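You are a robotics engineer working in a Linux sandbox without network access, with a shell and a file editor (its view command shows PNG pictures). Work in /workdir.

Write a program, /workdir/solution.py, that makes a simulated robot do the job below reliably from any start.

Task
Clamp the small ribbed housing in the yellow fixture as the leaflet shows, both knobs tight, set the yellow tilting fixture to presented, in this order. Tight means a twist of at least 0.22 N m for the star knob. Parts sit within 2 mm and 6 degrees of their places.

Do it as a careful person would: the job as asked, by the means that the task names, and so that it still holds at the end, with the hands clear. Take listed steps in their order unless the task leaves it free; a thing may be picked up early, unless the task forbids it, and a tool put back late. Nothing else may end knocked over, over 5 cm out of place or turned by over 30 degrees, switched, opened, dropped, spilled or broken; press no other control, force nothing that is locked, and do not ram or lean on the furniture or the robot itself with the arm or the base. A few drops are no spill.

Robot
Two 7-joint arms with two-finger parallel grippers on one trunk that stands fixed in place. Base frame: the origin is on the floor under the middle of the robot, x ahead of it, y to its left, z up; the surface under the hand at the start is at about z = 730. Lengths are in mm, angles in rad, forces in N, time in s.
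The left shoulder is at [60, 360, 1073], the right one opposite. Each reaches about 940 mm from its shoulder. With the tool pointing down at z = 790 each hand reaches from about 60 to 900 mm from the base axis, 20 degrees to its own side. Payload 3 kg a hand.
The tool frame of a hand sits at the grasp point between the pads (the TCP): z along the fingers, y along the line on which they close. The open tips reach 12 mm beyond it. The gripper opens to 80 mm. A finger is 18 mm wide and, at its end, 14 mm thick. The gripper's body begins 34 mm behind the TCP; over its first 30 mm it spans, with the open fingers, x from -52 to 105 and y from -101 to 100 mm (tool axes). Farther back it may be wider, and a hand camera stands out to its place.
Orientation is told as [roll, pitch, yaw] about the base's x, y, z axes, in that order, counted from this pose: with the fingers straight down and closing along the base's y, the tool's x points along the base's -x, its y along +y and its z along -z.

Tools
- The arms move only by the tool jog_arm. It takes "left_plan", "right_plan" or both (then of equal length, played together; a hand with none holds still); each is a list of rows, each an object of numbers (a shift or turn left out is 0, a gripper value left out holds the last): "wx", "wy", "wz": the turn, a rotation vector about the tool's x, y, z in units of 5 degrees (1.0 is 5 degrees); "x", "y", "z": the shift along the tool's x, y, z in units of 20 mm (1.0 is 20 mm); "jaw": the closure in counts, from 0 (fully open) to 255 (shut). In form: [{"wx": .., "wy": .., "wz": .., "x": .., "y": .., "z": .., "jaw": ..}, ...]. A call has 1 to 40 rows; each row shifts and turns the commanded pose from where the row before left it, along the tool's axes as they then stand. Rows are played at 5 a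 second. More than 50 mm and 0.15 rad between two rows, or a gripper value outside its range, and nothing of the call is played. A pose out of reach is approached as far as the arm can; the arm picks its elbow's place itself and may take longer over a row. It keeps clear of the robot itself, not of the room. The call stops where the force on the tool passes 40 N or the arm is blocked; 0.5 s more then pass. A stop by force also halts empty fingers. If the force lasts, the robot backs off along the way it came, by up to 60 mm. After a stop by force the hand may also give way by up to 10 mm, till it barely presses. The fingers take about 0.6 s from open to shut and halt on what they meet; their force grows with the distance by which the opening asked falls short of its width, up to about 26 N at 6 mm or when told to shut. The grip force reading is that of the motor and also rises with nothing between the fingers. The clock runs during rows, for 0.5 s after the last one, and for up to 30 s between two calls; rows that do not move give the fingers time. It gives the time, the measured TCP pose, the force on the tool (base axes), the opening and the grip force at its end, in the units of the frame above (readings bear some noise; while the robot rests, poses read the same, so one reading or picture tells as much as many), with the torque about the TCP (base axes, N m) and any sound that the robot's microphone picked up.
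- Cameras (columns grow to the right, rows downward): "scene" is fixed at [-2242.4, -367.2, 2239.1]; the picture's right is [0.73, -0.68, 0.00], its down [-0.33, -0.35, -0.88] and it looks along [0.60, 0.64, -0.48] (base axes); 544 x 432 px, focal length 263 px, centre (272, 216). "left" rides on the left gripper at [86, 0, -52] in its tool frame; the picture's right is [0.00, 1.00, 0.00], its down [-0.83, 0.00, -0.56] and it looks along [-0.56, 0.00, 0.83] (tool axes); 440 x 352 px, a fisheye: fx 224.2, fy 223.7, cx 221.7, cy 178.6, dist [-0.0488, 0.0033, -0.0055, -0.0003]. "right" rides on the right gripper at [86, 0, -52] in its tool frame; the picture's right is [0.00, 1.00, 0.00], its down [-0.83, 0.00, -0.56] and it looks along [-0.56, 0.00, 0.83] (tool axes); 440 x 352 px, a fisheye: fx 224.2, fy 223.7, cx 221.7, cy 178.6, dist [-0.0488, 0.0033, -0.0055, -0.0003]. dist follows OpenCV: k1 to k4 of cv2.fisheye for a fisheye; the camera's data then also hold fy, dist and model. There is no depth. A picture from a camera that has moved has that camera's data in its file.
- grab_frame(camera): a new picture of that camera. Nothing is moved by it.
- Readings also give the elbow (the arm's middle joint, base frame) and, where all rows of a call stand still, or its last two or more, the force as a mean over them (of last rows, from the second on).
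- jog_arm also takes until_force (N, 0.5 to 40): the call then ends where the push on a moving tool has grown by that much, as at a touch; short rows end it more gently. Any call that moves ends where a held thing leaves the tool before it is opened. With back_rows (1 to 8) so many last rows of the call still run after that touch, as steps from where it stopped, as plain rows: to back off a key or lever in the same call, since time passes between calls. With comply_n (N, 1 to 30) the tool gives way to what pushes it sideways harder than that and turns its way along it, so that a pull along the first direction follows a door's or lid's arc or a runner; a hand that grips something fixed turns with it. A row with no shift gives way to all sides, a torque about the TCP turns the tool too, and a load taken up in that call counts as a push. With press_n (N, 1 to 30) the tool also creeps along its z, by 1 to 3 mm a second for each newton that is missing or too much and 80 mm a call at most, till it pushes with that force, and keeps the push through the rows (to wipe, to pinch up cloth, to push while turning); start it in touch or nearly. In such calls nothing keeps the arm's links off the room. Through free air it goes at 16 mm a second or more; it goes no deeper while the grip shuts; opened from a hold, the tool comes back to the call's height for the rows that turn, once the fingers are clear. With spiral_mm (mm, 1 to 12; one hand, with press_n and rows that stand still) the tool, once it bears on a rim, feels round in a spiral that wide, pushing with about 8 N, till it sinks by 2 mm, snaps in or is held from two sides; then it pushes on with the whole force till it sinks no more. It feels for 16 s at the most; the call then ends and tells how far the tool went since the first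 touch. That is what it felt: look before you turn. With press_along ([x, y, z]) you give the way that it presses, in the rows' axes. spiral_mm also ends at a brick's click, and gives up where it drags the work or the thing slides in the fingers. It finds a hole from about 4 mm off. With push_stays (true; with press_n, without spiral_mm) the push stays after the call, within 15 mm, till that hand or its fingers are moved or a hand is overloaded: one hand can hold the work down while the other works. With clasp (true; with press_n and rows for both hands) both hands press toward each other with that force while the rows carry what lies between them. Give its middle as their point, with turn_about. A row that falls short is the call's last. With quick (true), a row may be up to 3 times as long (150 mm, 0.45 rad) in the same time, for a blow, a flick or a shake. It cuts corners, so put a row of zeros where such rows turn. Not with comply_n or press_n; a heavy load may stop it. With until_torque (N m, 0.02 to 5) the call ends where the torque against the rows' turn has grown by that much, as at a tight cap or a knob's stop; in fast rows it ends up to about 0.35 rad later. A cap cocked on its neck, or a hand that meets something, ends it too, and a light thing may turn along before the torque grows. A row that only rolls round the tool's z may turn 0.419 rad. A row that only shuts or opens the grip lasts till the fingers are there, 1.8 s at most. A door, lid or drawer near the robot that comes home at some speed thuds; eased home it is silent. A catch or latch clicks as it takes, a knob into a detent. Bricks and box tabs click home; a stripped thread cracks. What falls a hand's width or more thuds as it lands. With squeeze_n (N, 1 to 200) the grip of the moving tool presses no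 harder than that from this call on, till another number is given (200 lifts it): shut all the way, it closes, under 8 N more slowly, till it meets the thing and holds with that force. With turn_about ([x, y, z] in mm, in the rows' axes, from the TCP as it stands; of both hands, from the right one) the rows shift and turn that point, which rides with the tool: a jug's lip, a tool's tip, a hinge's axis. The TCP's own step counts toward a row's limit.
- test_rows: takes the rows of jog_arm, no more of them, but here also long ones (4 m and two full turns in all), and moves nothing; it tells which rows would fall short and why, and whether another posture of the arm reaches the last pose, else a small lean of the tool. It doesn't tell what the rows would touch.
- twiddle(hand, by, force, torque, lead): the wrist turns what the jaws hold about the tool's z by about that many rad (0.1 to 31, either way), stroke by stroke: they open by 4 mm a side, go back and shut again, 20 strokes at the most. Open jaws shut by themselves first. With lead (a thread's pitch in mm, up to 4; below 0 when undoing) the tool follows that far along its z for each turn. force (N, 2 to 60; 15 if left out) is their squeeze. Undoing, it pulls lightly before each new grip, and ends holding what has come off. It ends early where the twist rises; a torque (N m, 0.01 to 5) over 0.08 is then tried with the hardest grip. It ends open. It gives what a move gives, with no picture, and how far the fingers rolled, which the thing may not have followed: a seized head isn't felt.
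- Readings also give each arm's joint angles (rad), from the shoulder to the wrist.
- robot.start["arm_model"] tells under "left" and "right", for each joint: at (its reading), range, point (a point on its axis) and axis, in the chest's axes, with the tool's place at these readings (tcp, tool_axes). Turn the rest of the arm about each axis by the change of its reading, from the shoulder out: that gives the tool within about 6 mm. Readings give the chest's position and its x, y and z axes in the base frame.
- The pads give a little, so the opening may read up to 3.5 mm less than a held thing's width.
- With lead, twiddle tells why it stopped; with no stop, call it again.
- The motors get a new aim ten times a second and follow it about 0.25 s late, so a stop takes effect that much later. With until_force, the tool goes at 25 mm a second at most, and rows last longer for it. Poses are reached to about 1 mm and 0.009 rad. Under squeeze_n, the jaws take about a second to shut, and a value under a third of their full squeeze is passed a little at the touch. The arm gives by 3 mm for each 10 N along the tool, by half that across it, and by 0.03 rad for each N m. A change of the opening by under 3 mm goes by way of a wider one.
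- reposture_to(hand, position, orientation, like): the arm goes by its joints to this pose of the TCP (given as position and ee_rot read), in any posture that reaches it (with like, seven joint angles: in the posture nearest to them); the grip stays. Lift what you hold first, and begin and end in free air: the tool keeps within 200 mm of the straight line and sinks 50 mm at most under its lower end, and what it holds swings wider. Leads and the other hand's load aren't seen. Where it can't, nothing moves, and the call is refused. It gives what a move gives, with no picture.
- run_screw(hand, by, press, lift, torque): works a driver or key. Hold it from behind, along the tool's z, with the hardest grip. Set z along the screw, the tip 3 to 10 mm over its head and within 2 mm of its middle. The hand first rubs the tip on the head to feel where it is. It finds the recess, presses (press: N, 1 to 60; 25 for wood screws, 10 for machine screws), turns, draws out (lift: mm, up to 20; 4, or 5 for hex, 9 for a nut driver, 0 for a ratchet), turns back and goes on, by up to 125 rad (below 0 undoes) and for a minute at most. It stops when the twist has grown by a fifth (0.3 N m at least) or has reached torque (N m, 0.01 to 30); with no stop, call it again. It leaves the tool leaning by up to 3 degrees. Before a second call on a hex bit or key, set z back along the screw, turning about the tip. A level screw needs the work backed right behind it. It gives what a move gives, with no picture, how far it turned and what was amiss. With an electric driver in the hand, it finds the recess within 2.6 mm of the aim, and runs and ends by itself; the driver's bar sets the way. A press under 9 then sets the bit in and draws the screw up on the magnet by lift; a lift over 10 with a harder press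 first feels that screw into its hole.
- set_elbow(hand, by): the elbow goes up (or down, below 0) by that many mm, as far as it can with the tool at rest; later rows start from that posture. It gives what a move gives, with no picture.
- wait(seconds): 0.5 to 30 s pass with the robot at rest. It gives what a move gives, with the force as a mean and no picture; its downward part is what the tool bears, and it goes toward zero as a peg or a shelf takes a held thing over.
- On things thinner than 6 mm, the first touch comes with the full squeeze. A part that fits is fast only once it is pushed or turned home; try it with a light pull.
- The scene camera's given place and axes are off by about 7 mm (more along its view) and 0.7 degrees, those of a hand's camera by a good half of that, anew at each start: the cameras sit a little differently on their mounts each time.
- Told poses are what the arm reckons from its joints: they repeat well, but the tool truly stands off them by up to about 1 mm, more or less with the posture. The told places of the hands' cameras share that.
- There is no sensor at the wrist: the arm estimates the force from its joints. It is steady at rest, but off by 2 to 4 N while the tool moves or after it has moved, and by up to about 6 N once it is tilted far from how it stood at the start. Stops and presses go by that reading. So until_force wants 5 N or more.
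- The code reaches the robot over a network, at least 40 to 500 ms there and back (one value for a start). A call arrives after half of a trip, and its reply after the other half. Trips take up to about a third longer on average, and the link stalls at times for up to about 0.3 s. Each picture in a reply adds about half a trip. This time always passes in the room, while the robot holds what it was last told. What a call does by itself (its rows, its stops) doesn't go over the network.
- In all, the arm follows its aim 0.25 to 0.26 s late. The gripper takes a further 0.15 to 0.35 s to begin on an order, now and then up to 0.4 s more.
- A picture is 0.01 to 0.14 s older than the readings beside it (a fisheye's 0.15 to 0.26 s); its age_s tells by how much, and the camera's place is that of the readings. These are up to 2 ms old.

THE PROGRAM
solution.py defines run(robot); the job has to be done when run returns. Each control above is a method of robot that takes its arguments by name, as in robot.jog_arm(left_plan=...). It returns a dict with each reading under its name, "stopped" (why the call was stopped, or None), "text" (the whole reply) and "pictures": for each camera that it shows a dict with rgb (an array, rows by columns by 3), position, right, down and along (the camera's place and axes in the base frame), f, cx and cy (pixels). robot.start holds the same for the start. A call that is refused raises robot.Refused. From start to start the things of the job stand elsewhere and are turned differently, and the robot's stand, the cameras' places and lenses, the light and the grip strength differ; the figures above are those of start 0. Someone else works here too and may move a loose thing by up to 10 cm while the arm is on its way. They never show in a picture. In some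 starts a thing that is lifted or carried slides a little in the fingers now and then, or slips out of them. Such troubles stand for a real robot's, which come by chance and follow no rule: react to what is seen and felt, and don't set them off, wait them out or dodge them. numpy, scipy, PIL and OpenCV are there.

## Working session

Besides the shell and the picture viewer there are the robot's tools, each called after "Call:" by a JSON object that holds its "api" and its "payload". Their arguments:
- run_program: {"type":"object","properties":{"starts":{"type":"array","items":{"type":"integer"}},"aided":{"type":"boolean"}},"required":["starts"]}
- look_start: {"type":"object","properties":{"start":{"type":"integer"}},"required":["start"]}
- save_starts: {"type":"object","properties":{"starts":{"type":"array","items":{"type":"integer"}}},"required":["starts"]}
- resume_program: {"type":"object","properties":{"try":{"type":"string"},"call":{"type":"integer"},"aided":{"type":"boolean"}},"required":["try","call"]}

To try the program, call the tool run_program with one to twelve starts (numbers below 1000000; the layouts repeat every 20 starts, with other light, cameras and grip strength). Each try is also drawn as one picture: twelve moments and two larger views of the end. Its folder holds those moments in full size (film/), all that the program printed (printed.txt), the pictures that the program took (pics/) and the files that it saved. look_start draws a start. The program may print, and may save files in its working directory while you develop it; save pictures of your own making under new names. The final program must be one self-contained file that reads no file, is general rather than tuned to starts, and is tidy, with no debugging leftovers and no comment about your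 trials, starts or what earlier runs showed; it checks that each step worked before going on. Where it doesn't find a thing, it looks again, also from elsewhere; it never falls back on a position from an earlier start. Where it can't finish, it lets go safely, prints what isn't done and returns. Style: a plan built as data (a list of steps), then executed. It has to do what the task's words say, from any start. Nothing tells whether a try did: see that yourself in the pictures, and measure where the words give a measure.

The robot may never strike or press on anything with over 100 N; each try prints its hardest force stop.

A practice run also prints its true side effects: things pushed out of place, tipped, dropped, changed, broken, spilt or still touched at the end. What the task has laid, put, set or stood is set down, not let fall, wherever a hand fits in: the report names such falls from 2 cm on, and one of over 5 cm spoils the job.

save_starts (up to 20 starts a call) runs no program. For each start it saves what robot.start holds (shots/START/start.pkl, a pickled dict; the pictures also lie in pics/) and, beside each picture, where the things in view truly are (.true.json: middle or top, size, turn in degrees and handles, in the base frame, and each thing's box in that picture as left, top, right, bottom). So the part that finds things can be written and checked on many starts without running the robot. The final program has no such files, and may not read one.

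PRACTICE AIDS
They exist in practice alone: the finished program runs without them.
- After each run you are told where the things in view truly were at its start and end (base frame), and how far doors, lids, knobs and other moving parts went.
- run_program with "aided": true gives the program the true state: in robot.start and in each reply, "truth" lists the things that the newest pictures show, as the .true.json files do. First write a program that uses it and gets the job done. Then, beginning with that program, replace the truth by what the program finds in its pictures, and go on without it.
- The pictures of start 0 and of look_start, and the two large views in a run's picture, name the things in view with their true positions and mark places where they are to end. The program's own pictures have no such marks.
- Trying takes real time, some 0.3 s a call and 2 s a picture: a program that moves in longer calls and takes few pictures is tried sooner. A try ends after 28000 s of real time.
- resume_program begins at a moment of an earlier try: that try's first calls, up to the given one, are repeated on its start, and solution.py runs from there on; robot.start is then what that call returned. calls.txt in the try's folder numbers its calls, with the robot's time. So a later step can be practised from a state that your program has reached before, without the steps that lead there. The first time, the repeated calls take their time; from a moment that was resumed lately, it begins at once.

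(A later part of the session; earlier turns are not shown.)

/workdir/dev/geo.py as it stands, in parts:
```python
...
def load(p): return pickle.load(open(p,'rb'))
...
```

View /workdir/dev/a.png

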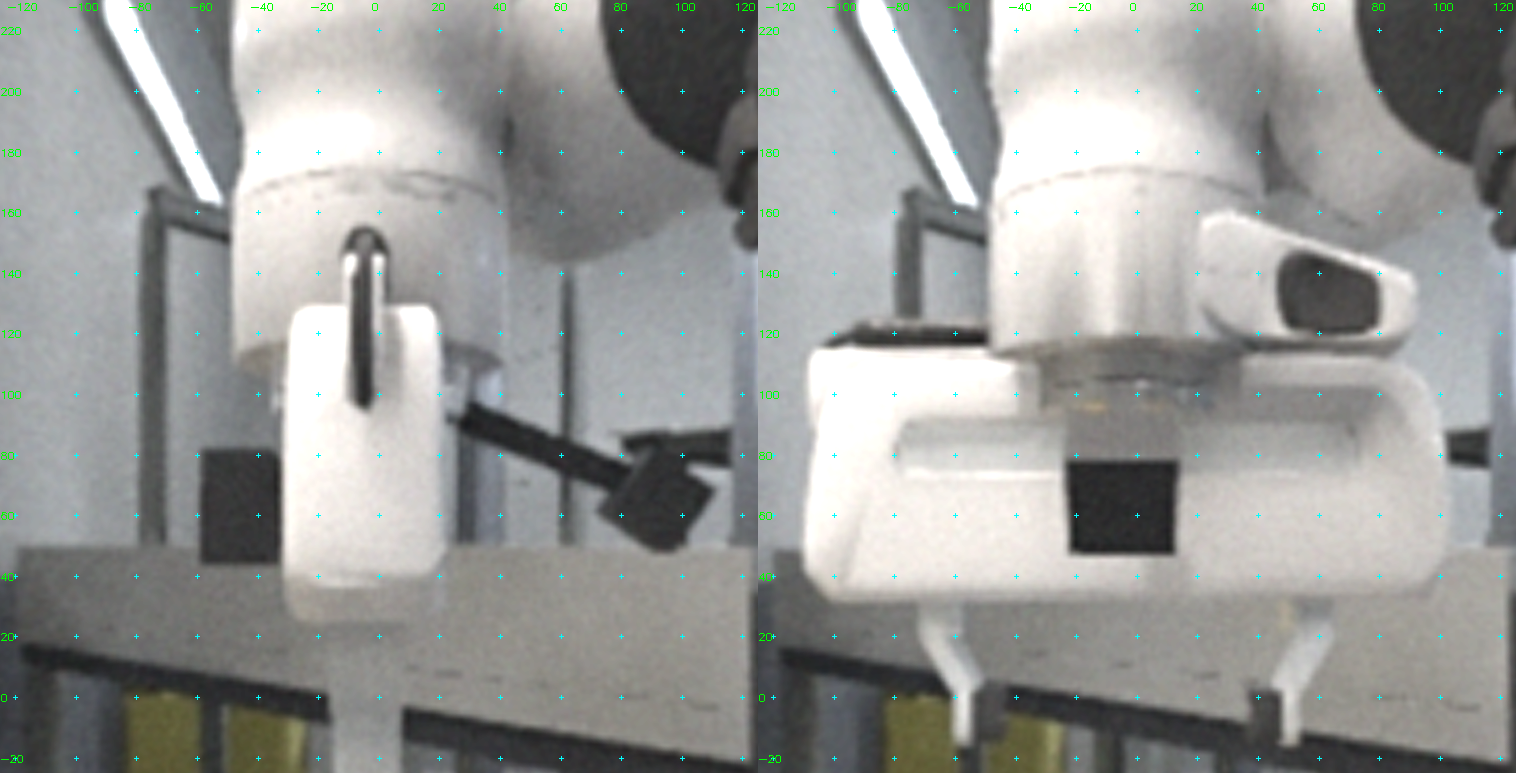

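```bash
cd /workdir; ls; ls dev runs; cat dev/lib.py; cat dev/geo.py; cat dev/show.py
```

```text
dev
pics
runs
shots
solution.py
start0
dev:
a.png
b.png
c.png
e1.py
e2.py
e3.py
e4.py
e5.py
e6.py
g1.py
g2.py
g3.py
geo.py
grp0.png
grp1.png
grp2.png
grp3.png
lib.py
off6L.npy
show.py

runs:
002_start1
003_start0
004_start6
005_start6
006_start6
007_start6
008_start6
008_start8
009_start17
009_start6
009_start8
010_start17
011_start17
012_start17
013_start17
import math, pickle
import numpy as np, cv2
from scipy.spatial.transform import Rotation as Rot
R0 = np.diag([-1.0, 1.0, -1.0])
CAM_AT = np.array([86.0, 0, -52.0])
CAM_AXES = np.array([[0,1,0],[-0.8267,0,-0.5628],[-0.5628,0,0.8267]]).T
def rot(rpy): return Rot.from_euler('xyz', rpy).as_matrix() @ R0
def rotd(r=0,p=0,y=0): return rot(np.radians([r,p,y]))
def unit(v):
    v=np.asarray(v,float); return v/np.linalg.norm(v)
class Bot:
    def __init__(s, robot):
        s.r=robot; s.last=dict(robot.start); s.cmd={h:s.pose(h) for h in ('left','right')}
    def upd(s, rep):
        s.last.update(rep); return rep
    def pose(s,h): return np.array(s.last[h+'_position'],float), rot(s.last[h+'_ee_rot'])
    def rows(s,p0,Ra,p1,Rb,step=45,astep=0.14,jaw=None):
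        rv=Rot.from_matrix(Ra.T@Rb).as_rotvec()
        n=max(1,math.ceil(np.linalg.norm(p1-p0)/step),math.ceil(np.linalg.norm(rv)/astep))
        out=[];R=Ra
        for i in range(n):
            d=R.T@(p1-p0)/n/20; w=np.degrees(rv/n)/5
            row=dict(x=d[0],y=d[1],z=d[2],wx=w[0],wy=w[1],wz=w[2])
            row={k:float(v) for k,v in row.items()}
            if jaw is not None: row['jaw']=jaw
            out.append(row); R=R@Rot.from_rotvec(rv/n).as_matrix()
        return out
    def jog(s,h,rows,**kw):
        for i in range(0,len(rows),40):
            rep=s.upd(s.r.jog_arm(**{h+'_plan':rows[i:i+40]},**kw))
            if rep['stopped']: print('STOPPED',rep['stopped'][:170]); break
        return rep
    def move(s,h,p,R=None,step=45,astep=0.14,jaw=None,**kw):
        p0,Ra=s.cmd[h]
        if R is None: R=Ra
        p=np.asarray(p,float)
        rep=s.jog(h,s.rows(p0,Ra,p,R,step,astep,jaw),**kw)
        p1,Rb=s.pose(h)
        s.cmd[h]=(p1,Rb) if rep['stopped'] or np.linalg.norm(p1-p)>3 else (p,R)
        print(h,'move',np.round(p,1),'err',np.round(p1-p,1),round(np.linalg.norm(Rot.from_matrix(R.T@Rb).as_rotvec()),4),'F',rep[h+'_contact_force'],'w',rep[h+'_gripper_width'],'t',rep['t'])
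        return rep
    def cam_to(s,h,c,R,**kw):
        return s.move(h,np.asarray(c,float)-R@CAM_AT,R,**kw)
    def look(s,h,target,dist,R,**kw):
        return s.cam_to(h,np.asarray(target,float)-dist*(R@CAM_AXES[:,2]),R,**kw)
    def snap(s,h,name):
        rep=s.upd(s.r.grab_frame(camera=h))
        pic=dict(rep['pictures'][h])
        if h!='scene':
            pic['tcp'],pic['R']=s.pose(h); pic['width']=s.last[h+'_gripper_width']
        pic['truth']=rep.get('truth')
        pickle.dump(pic,open(name+'.pkl','wb'))
        return pic
    def fine(s,h,p,R,n=2):
        for i in range(n): rep=s.move(h,p,R)
        return rep
    def grip(s,h,jaw,**kw):
        rep=s.jog(h,[dict(jaw=jaw),{},{}],**kw)
        print(h,'grip',jaw,'w',rep[h+'_gripper_width'],'f',rep[h+'_gripper_force'],'F',rep[h+'_contact_force'],'T',rep[h+'_torque'],'p',rep[h+'_position'],'t',rep['t'])
        return rep
    def tell(s,h,rep):
        extra=[l for l in rep['text'].split('\n') if not l.startswith(('left_','right_','chest','t:','stop','left joints','right joints'))]
        print('  >>',h,rep[h+'_position'],rep[h+'_ee_rot'],'F',rep[h+'_contact_force'],'T',rep[h+'_torque'],'w',rep[h+'_gripper_width'],'t',rep['t'],extra)
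def jaw_for(w): return int(round(255*(1-w/80)))
def truth(rep,name): return [t for t in rep['truth'] if t['name']==name]

def near(b,h,name,p):
    b.snap(h,'tmp')
    t=min(truth(b.last,name),key=lambda t:np.linalg.norm(np.array(t['centre'][:2])-p))
    print('   truth',name,t['centre'],t['yaw'],t['tilt'],t['foot_top_z'])
    return np.r_[t['centre'][:2],0.0],t['yaw']
def wrap(a,c,per): return (a-c+per/2)%per-per/2+c
import pickle, numpy as np, cv2
from scipy.spatial.transform import Rotation as Rot
from scipy.optimize import least_squares
from scipy.ndimage import map_coordinates, gaussian_filter
def load(p): return pickle.load(open(p,'rb'))
def campose(pic,off=None):
    A=np.array([pic['right'],pic['down'],pic['along']],float).T
    u,_,vt=np.linalg.svd(A); A=u@vt
    c=np.array(pic['position'],float)
    if off is not None:
        c=c+A@off[:3]; A=A@Rot.from_rotvec(np.radians(off[3:6])).as_matrix()
    return c,A
def project(pic,P,off=None):
    c,A=campose(pic,off)
    q=(np.asarray(P,float)-c)@A
    r=np.hypot(q[...,0],q[...,1])+1e-9
    th=np.arctan2(r,q[...,2]); k=pic['dist']; t2=th*th
    d=th*(1+t2*(k[0]+t2*(k[1]+t2*(k[2]+t2*k[3]))))
    s=1+(off[6]/100 if off is not None and len(off)>6 else 0)
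    return np.stack([s*pic['f']*d*q[...,0]/r+pic['cx']-0.5,s*pic['fy']*d*q[...,1]/r+pic['cy']-0.5],-1)
def ray(pic,uv,off=None):
    c,A=campose(pic,off); uv=np.asarray(uv,float)
    x=(uv[...,0]+0.5-pic['cx'])/pic['f']; y=(uv[...,1]+0.5-pic['cy'])/pic['fy']
    d=np.hypot(x,y)+1e-12; th=d.copy(); k=pic['dist']
    for _ in range(10):
        t2=th*th; th=d/(1+t2*(k[0]+t2*(k[1]+t2*(k[2]+t2*k[3]))))
    v=np.stack([np.sin(th)*x/d,np.sin(th)*y/d,np.cos(th)],-1)
    return c,v@A.T
def sample(im,uv): return cv2.remap(im,uv[...,0].astype(np.float32),uv[...,1].astype(np.float32),cv2.INTER_CUBIC)
def plane(o,u,v,ur,vr,res):
    a=np.arange(ur[0],ur[1]+1e-6,res); b=np.arange(vr[1],vr[0]-1e-6,-res)
    U,V=np.meshgrid(a,b)
    return np.asarray(o,float)+U[...,None]*np.asarray(u,float)+V[...,None]*np.asarray(v,float)
def ortho(pic,o,u,v,ur,vr,res,off=None,grid=10,gain=1.0):
    im=sample(pic['rgb'],project(pic,plane(o,u,v,ur,vr,res),off))[...,::-1].copy()
    im=np.clip(im*gain,0,255).astype(np.uint8)
    return gridon(im,ur,vr,res,grid)
def gridon(im,ur,vr,res,grid):
    if grid:
        for a in range(int(np.ceil(ur[0]/grid))*grid,int(ur[1])+1,grid):
            x=int(round((a-ur[0])/res)); cv2.putText(im,str(a),(x-8,10),0,0.35,(0,255,0),1)
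            for b in range(int(np.ceil(vr[0]/grid))*grid,int(vr[1])+1,grid):
                y=int(round((vr[1]-b)/res)); cv2.drawMarker(im,(x,y),(255,255,0),cv2.MARKER_CROSS,5)
        for b in range(int(np.ceil(vr[0]/grid))*grid,int(vr[1])+1,grid):
            cv2.putText(im,str(b),(0,int(round((vr[1]-b)/res))+4),0,0.35,(0,255,0),1)
    return im
def yel(rgb):
    f=rgb.astype(np.float32); return ((f[...,0]+f[...,1])/2-f[...,2])/(f.mean(-1)+20)
import sys,pickle,cv2,numpy as np
def load(p): return pickle.load(open(p,'rb'))
def sheet(paths,out,scale=2,cols=2,flip=False):
    ims=[]
    for p in paths:
        im=load(p)['rgb'][...,::-1] if p.endswith('pkl') else cv2.imread(p)
        if flip: im=im[::-1,::-1]
        im=cv2.resize(np.ascontiguousarray(im),None,fx=scale,fy=scale,interpolation=cv2.INTER_CUBIC)
        cv2.putText(im,p.split('/')[-1][:-4],(5,18),0,0.6,(0,255,0),1)
        ims.append(im)
    while len(ims)%cols: ims.append(np.zeros_like(ims[0]))
    cv2.imwrite(out,np.vstack([np.hstack(ims[i:i+cols]) for i in range(0,len(ims),cols)]))
if __name__=='__main__':
    sheet(sys.argv[5:],sys.argv[1],float(sys.argv[2]),int(sys.argv[3]),sys.argv[4]=='1')
```

```bash
cd /workdir; cat shots/0/pics/000_left.true.json | head -80; python -c "
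import pickle
s=pickle.load(open('shots/0/start.pkl','rb'))
for k,v in s.items():
    if k=='pictures':
        for c,p in v.items(): print(c,{a:(b if a!='rgb' else b.shape) for a,b in p.items()})
    else: print(k, str(v)[:1500])
"
```

```text
{"time_s": 0.0, "things": [{"name": "small ribbed housing", "centre": [715.0, 102.0, 752.0], "size": [122.0, 57.0, 44.0], "yaw": -96.0, "tilt": 0, "foot_top_z": [730.0, 774.0], "box": [93, 142, 141, 174]}, {"name": "clamp strap", "centre": [579.0, 356.0, 735.0], "size": [58.0, 22.0, 10.0], "yaw": 88.0, "tilt": 0, "foot_top_z": [730.0, 740.0], "box": [206, 93, 235, 104]}, {"name": "clamp strap", "centre": [708.0, 335.0, 735.0], "size": [58.0, 22.0, 10.0], "yaw": 11.0, "tilt": 0, "foot_top_z": [730.0, 740.0], "box": [204, 139, 219, 164]}, {"name": "star knob", "centre": [645.0, -130.0, 740.0], "size": [34.0, 34.0, 21.0], "yaw": 92.0, "tilt": 0, "foot_top_z": [730.0, 751.0], "box": [44, 134, 56, 147]}, {"name": "star knob", "centre": [721.0, -4.0, 740.0], "size": [34.0, 34.0, 21.0], "yaw": -70.0, "tilt": 0, "foot_top_z": [730.0, 751.0], "box": [81, 154, 94, 168]}, {"name": "yellow tilting fixture", "centre": [581.0, 68.0, 795.0], "handles": [[611.0, -71.0, 888.0]], "moves": "turns", "axis": [0.0, -1.0, 0.0], "pivot": [578.0, 82.0, 798.0], "now": -0.0, "shut_open": [0.0, 40.0], "box": [20, 79, 155, 164]}, {"name": "wide bore plug", "centre": [623.0, -353.0, 738.0], "size": [34.0, 34.0, 17.0], "yaw": -90.0, "tilt": 0, "foot_top_z": [730.0, 747.0], "box": [9, 134, 17, 146]}, {"name": "oil seal", "centre": [538.0, -353.0, 736.0], "size": [40.0, 40.0, 12.0], "yaw": -90.0, "tilt": 0, "foot_top_z": [730.0, 742.0], "box": [3, 109, 13, 125]}]}stopped None
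text t: 0.0
left_position: [555.7, 359.5, 1144.8]
left_ee_rot: [0.0, 0.0, 0.0]
left_contact_force: [0.0, 0.0, 0.0]
left_torque: [0.0, 0.0, 0.0]
left_gripper_width: 80.0
left_gripper_force: 0.0
left_joint angles: [0.026, -0.201, -0.024, 2.105, -0.005, 1.237, 0.005]
left_elbow: [78.0, 361.0, 1398.9]
right_position: [579.8, -192.0, 1093.5]
right_ee_rot: [0.0, 0.0, 0.0]
right_contact_force: [0.0, 0.0, 0.0]
right_torque: [0.0, 0.0, 0.0]
right_gripper_width: 80.0
right_gripper_force: 0.1
right_joint angles: [0.232, -0.021, 0.08, 2.035, 0.002, 1.129, 0.311]
right_elbow: [132.0, -336.0, 1391.0]
chest position: [-0.0, -0.2, 1073.1]
chest axes: [[1.0, 0.0, 0.0], [0.0, 1.0, 0.0], [0.0, 0.0, 1.0]]
t 0.0
left_position [555.7, 359.5, 1144.8]
left_ee_rot [0.0, 0.0, 0.0]
left_contact_force [0.0, 0.0, 0.0]
left_torque [0.0, 0.0, 0.0]
left_gripper_width 80.0
left_gripper_force 0.0
left_joint angles [0.026, -0.201, -0.024, 2.105, -0.005, 1.237, 0.005]
left_elbow [78.0, 361.0, 1398.9]
right_position [579.8, -192.0, 1093.5]
right_ee_rot [0.0, 0.0, 0.0]
right_contact_force [0.0, 0.0, 0.0]
right_torque [0.0, 0.0, 0.0]
right_gripper_width 80.0
right_gripper_force 0.1
right_joint angles [0.232, -0.021, 0.08, 2.035, 0.002, 1.129, 0.311]
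right_elbow [132.0, -336.0, 1391.0]
chest position [-0.0, -0.2, 1073.1]
chest axes [[1.0, 0.0, 0.0], [0.0, 1.0, 0.0], [0.0, 0.0, 1.0]]
scene {'position': array([-2242.4,  -367.2,  2239.1]), 'right': array([ 0.7315, -0.6819,  0.    ]), 'down': array([-0.3275, -0.3513, -0.8771]), 'along': array([ 0.5981,  0.6416, -0.4803]), 'f': 263.3, 'cx': 272.0, 'cy': 216.0, 'age_s': 0.045, 'rgb': (432, 544, 3)}
right {'position': array([ 493.6, -191.7, 1146.5]), 'right': array([5.e-04, 1.e+00, 7.e-04]), 'down': array([ 0.8267, -0.0009,  0.5628]), 'along': array([ 5.628e-01,  3.000e-04, -8.267e-01]), 'f': 224.2, 'cx': 221.7, 'cy': 178.6, 'fy': 223.7, 'dist': array([-0.0488,  0.0033, -0.0055, -0.0003]), 'model': 'fisheye', 'age_s': 0.229, 'rgb': (352, 440, 3)}
left {'position': array([ 468.2,  360.2, 1197.3]), 'right': array([-1.e-04,  1.e+00,  1.e-03]), 'down': array([ 8.265e-01, -5.000e-04,  5.629e-01]), 'along': array([ 5.629e-01,  8.000e-04, -8.265e-01]), 'f': 224.2, 'cx': 221.7, 'cy': 178.6, 'fy': 223.7, 'dist': array([-0.0488,  0.0033, -0.0055, -0.0003]), 'model': 'fisheye', 'age_s': 0.231, 'rgb': (352, 440, 3)}
arm_model {'left': {'at': [0.0267, -0.20141, -0.02374, 2.10504, -0.00489, 1.23761, 0.00541], 'range': [[-2.86234, 2.86234], [-1.72788, 1.72788], [-2.86234, 2.86234], [0.10472, 3.03687], [-2.86234, 2.86234], [-0.57596, 3.12414], [-3.64774, 2.07694]], 'point': [[60.0, 360.0, 0.0], [60.0, 360.0, 0.0], [-3.2, 361.7, 309.6], [77.7, 361.5, 326.1], [467.5, 359.9, 278.6], [467.5, 359.9, 278.6], [555.6, 359.4, 171.6]], 'axis': [[0.0, 0.0, -1.0], [0.0267, 0.9996, 0.0], [0.1999, -0.0053, -0.9798], [0.0035, 1.0, -0.0047], [-0.9451, 0.0049, 0.3268], [0.0051, 1.0, -0.0001], [-0.0003, 0.0001, 1.0]], 'slides': [False, False, False, False, False, False, False], 'tcp': [555.6, 359.4, 71.6],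 'tool_axes': [[-1.0, -0.0004, -0.0003], [-0.0004, 1.0, -0.0001], [0.0003, -0.0001, -1.0]]}, 'right': {'at': [0.2323, -0.02112, 0.08011, 2.03436, 0.00192, 1.1287, 0.31154], 'range': [[-2.86234, 2.86234], [-1.72788, 1.72788], [-2.86234, 2.86234], [0.10472, 3.03687], [-2.86234, 2.86234], [-0.57596, 3.12414], [-3.64774, 2.07694]], 'point': [[60.0, -360.0, 0.0], [60.0, -360.0, 0.0], [53.5, -361.5, 315.9], [132.0, -336.2, 317.7], [495.9, -218.8, 227.8], [495.9, -218.8, 227.8], [579.6, -191.9, 120.7]], 'axis': [[0.0, 0.0, 1.0], [-0.2302, 0.9731, 0.0], [-0.0205, -0.0049, 0.9998], [-0.3073, 0.9516, -0.0017], [0.8601, 0.277, -0.4283], [-0.3065, 0.9519, 0.0001], [-0.0004, 0.0, -1.0]], 'slides': [False, False, False, False, False, False, False], 'tcp': [579.6, -191.9, 20.7], 'tool_axes': [[-1.0, -0.0001, 0.0004], [-0.0001, 1.0, 
```

```bash
cd /workdir; python - <<'E'
import json,glob,pickle
for s in range(20):
    seen={}
    for c in ('left','right','scene'):
        try: t=json.load(open(f'shots/{s}/pics/000_{c}.true.json'))['things']
        except Exception as e: continue
        for x in t: seen[(x['name'],tuple(x['centre']))]=x
    st=pickle.load(open(f'shots/{s}/start.pkl','rb'))
    fx=[x for x in seen.values() if 'fixture' in x['name']][0]
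    print(s,'F',fx['pivot'][:2],'L',[round(v) for v in st['left_position']],'R',[round(v) for v in st['right_position']],st['chest position'])
    print('   ',[(x['name'].split()[-1][:5],int(x['centre'][0]),int(x['centre'][1]),int(x['yaw'])) for x in seen.values() if 'fixture' not in x['name']])
E
cat dev/e6.py; cat dev/e5.py
```

```text
0 F [578.0, 82.0] L [556, 360, 1145] R [580, -192, 1094] [-0.0, -0.2, 1073.1]
    [('housi', 715, 102, -96), ('strap', 579, 356, 88), ('strap', 708, 335, 11), ('knob', 645, -130, 92), ('knob', 721, -4, -70), ('plug', 623, -353, -90), ('seal', 538, -353, -90)]
1 F [578.0, 32.0] L [591, 185, 1082] R [493, -253, 1086] [-0.2, 0.2, 1073.0]
    [('housi', 422, 42, 54), ('strap', 445, 290, -160), ('strap', 707, 104, 54), ('knob', 598, -306, -58), ('knob', 652, -203, -55), ('leafl', 865, 148, -85), ('seal', 538, -403, -90), ('plug', 623, -403, -90)]
2 F [628.0, -18.0] L [500, 172, 1075] R [584, -336, 1156] [-0.1, -0.0, 1073.1]
    [('housi', 724, 243, 110), ('strap', 472, 127, -126), ('strap', 751, -5, 46), ('knob', 499, -62, -30), ('knob', 597, -292, -109), ('seal', 588, -453, -90), ('plug', 673, -453, -90)]
3 F [578.0, 82.0] L [428, 308, 1063] R [405, -66, 1094] [0.1, 0.0, 1072.9]
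    [('housi', 788, 414, -151), ('strap', 418, 212, -6), ('strap', 504, 431, 119), ('knob', 459, -73, 7), ('knob', 575, -217, 76)]
4 F [628.0, -18.0] L [490, 226, 1150] R [545, -222, 1100] [0.0, -0.1, 1072.9]
    [('housi', 408, 135, 145), ('strap', 592, 279, 168), ('strap', 652, 216, 104), ('knob', 618, -264, 173), ('knob', 475, -122, 143), ('seal', 588, -453, -90), ('plug', 673, -453, -90)]
5 F [678.0, -18.0] L [582, 167, 1078] R [622, -234, 1167] [0.0, 0.1, 1073.1]
    [('housi', 531, 229, -135), ('strap', 648, 262, 115), ('strap', 821, 54, 36), ('knob', 533, -123, 164), ('knob', 742, -249, 132)]
6 F [628.0, 32.0] L [631, 286, 1156] R [622, -236, 1109] [-0.0, 0.1, 1072.8]
    [('housi', 476, 304, 157), ('strap', 757, 147, -95), ('strap', 668, 285, 61), ('knob', 633, -191, 128), ('knob', 445, -93, 47), ('plug', 673, -403, -90), ('seal', 588, -403, -90)]
7 F [628.0, 82.0] L [594, 350, 1147] R [678, -158, 1150] [0.2, -0.1, 1073.0]
    [('housi', 605, 391, -53), ('strap', 738, 368, 125), ('strap', 785, 134, 90), ('knob', 760, -102, -10), ('knob', 379, 48, 46)]
8 F [628.0, -18.0] L [514, 166, 1168] R [555, -284, 1065] [-0.0, 0.0, 1073.3]
    [('housi', 425, 142, -97), ('strap', 755, 12, -5), ('strap', 831, 312, -164), ('knob', 637, -297, -20), ('knob', 515, -216, 116), ('seal', 588, -453, -90), ('plug', 673, -453, -90)]
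9 F [628.0, 82.0] L [521, 334, 1081] R [666, -176, 1128] [0.0, 0.0, 1072.9]
    [('housi', 735, 403, 69), ('strap', 742, 165, -57), ('strap', 508, 286, 152), ('knob', 659, -132, -21), ('knob', 494, -17, 52), ('plug', 673, -353, -90), ('seal', 588, -353, -90)]
10 F [628.0, 232.0] L [383, 379, 1078] R [601, -17, 1120] [0.0, -0.1, 1073.0]
    [('housi', 680, 494, 38), ('strap', 765, 319, 70), ('strap', 482, 269, -67), ('knob', 719, 47, 149), ('knob', 517, 32, 33), ('seal', 588, -203, -90), ('plug', 673, -203, -90)]
11 F [678.0, 82.0] L [577, 358, 1091] R [597, -163, 1076] [-0.1, 0.3, 1072.9]
    [('housi', 636, 367, -75), ('strap', 806, 434, 27), ('strap', 472, 177, 53), ('knob', 500, 70, -34), ('knob', 536, -136, -39), ('seal', 638, -353, -90), ('plug', 723, -353, -90)]
12 F [728.0, 82.0] L [516, 272, 1144] R [594, -194, 1131] [-0.1, -0.0, 1073.0]
    [('housi', 562, 107, -150), ('strap', 820, 294, -157), ('strap', 853, 31, 58), ('knob', 657, -275, 104), ('knob', 795, -155, 71), ('seal', 688, -353, -90)]
13 F [578.0, 82.0] L [535, 266, 1165] R [582, -152, 1120] [-0.0, -0.1, 1073.1]
    [('housi', 571, 356, 25), ('strap', 451, 365, 43), ('strap', 350, 127, 78), ('knob', 402, -148, 103), ('knob', 692, -94, -15), ('plug', 623, -353, -90), ('seal', 538, -353, -90), ('leafl', 803, 187, -81)]
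14 F [678.0, 82.0] L [502, 248, 1161] R [594, -195, 1099] [0.1, 0.0, 1073.2]
    [('housi', 803, 214, 99), ('strap', 688, 372, -129), ('strap', 831, 115, -167), ('knob', 595, -178, 141), ('knob', 469, 123, -40), ('seal', 638, -353, -90), ('plug', 723, -353, -90)]
15 F [678.0, -18.0] L [566, 185, 1094] R [475, -214, 1097] [-0.0, 0.0, 1072.8]
    [('housi', 562, 200, 67), ('strap', 497, 17, 16), ('strap', 735, 312, -118), ('knob', 830, -131, -82), ('knob', 820, 57, -51)]
16 F [728.0, -68.0] L [623, 163, 1065] R [476, -250, 1119] [0.2, 0.2, 1072.8]
    [('housi', 502, 148, 162), ('strap', 779, 298, 142), ('strap', 845, 10, -105), ('knob', 837, -74, -80), ('knob', 723, -309, 169)]
17 F [578.0, 82.0] L [572, 356, 1086] R [591, -156, 1130] [-0.1, 0.1, 1073.0]
    [('housi', 391, 287, -63), ('strap', 610, 400, 144), ('strap', 692, 235, -81), ('knob', 579, -136, 149), ('knob', 717, 12, 114), ('plug', 623, -353, -90), ('seal', 538, -353, -90)]
18 F [628.0, 32.0] L [547, 267, 1153] R [638, -262, 1141] [-0.0, 0.1, 1073.0]
    [('housi', 413, 165, 7), ('strap', 732, 224, 75), ('strap', 621, 277, 47), ('knob', 742, 47, -44), ('knob', 594, -238, -50), ('plug', 673, -403, -90), ('seal', 588, -403, -90)]
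19 F [628.0, -18.0] L [632, 147, 1123] R [450, -302, 1062] [-0.0, 0.0, 1073.1]
    [('housi', 739, -24, -64), ('strap', 406, 195, -72), ('strap', 471, -37, 169), ('knob', 469, -248, -145), ('knob', 436, -176, -151), ('seal', 588, -453, -90), ('plug', 673, -453, -90), ('leafl', 916, 13, -94)]
def run(robot):
    b=Bot(robot); h='right'
    P=np.array([578.,82-153,798])
    p,R=b.pose(h); b.move(h,[p[0],p[1],1000],R,jaw=jaw_for(60))
    def at(a,r=106): return P+r*np.array([np.sin(np.radians(a)),0,np.cos(np.radians(a))]), rotd(0,a-10,0)
    b.move(h,*at(20,190))
    p0,Ra=b.cmd[h]
    print(robot.test_rows(right_plan=[dict(x=-5),dict(x=-15),dict(x=15),dict(wz=30),dict(wz=-30)]))
    print(robot.test_rows(right_plan=[dict(x=-5)]))
    b.snap(h,'l0')
    b.move(h,*at(20),step=20); b.grip(h,255); b.snap(h,'l1')
    for a in range(16,-27,-3):
        rep=b.move(h,*at(a),step=4); print([l for l in rep['text'].split('\n') if 'sound' in l],rep[h+'_torque'])
        b.snap(h,'l2'); print(a,truth(b.last,'yellow tilting fixture')[0]['now'])
        if np.linalg.norm(rep[h+'_contact_force'])>22: break
    b.grip(h,jaw_for(60)); b.move(h,*at(-20,200)); b.upd(robot.wait(seconds=5)); b.snap(h,'l3');print(truth(b.last,'yellow tilting fixture')[0]['now'])
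def run(robot):
    b=Bot(robot)
    Z=np.array([0,0,1.])
    h='left'
    t=truth(b.last,'small ribbed housing')[0]; p=np.r_[t['centre'][:2],0]
    for k,z in enumerate((762,762,771,771)):
        b.move(h,p+880*Z,rotd(0,0,wrap(t['yaw'],-30,180)),jaw=0)
        p,a=near(b,h,'small ribbed housing',p[:2])
        R=rotd(0,0,wrap(a,-30,180))
        b.move(h,p+830*Z,R)
        b.move(h,p+z*Z,R,step=20)
        b.grip(h,255)
        rep=b.move(h,p+900*Z,R,step=30)
        if rep[h+'_gripper_width']>40:
            b.move(h,p+900*Z+[0,-100,0],R)
            b.move(h,p+900*Z,R)
        b.tell(h,b.upd(robot.wait(seconds=1)))
        near(b,h,'small ribbed housing',p[:2])
        if b.last[h+'_gripper_width']>40:
            b.move(h,p+(z+12)*Z,R)
            b.move(h,p+(z-3)*Z,R,step=3,until_force=8)
        b.grip(h,0)
        b.move(h,p+880*Z,R)
```

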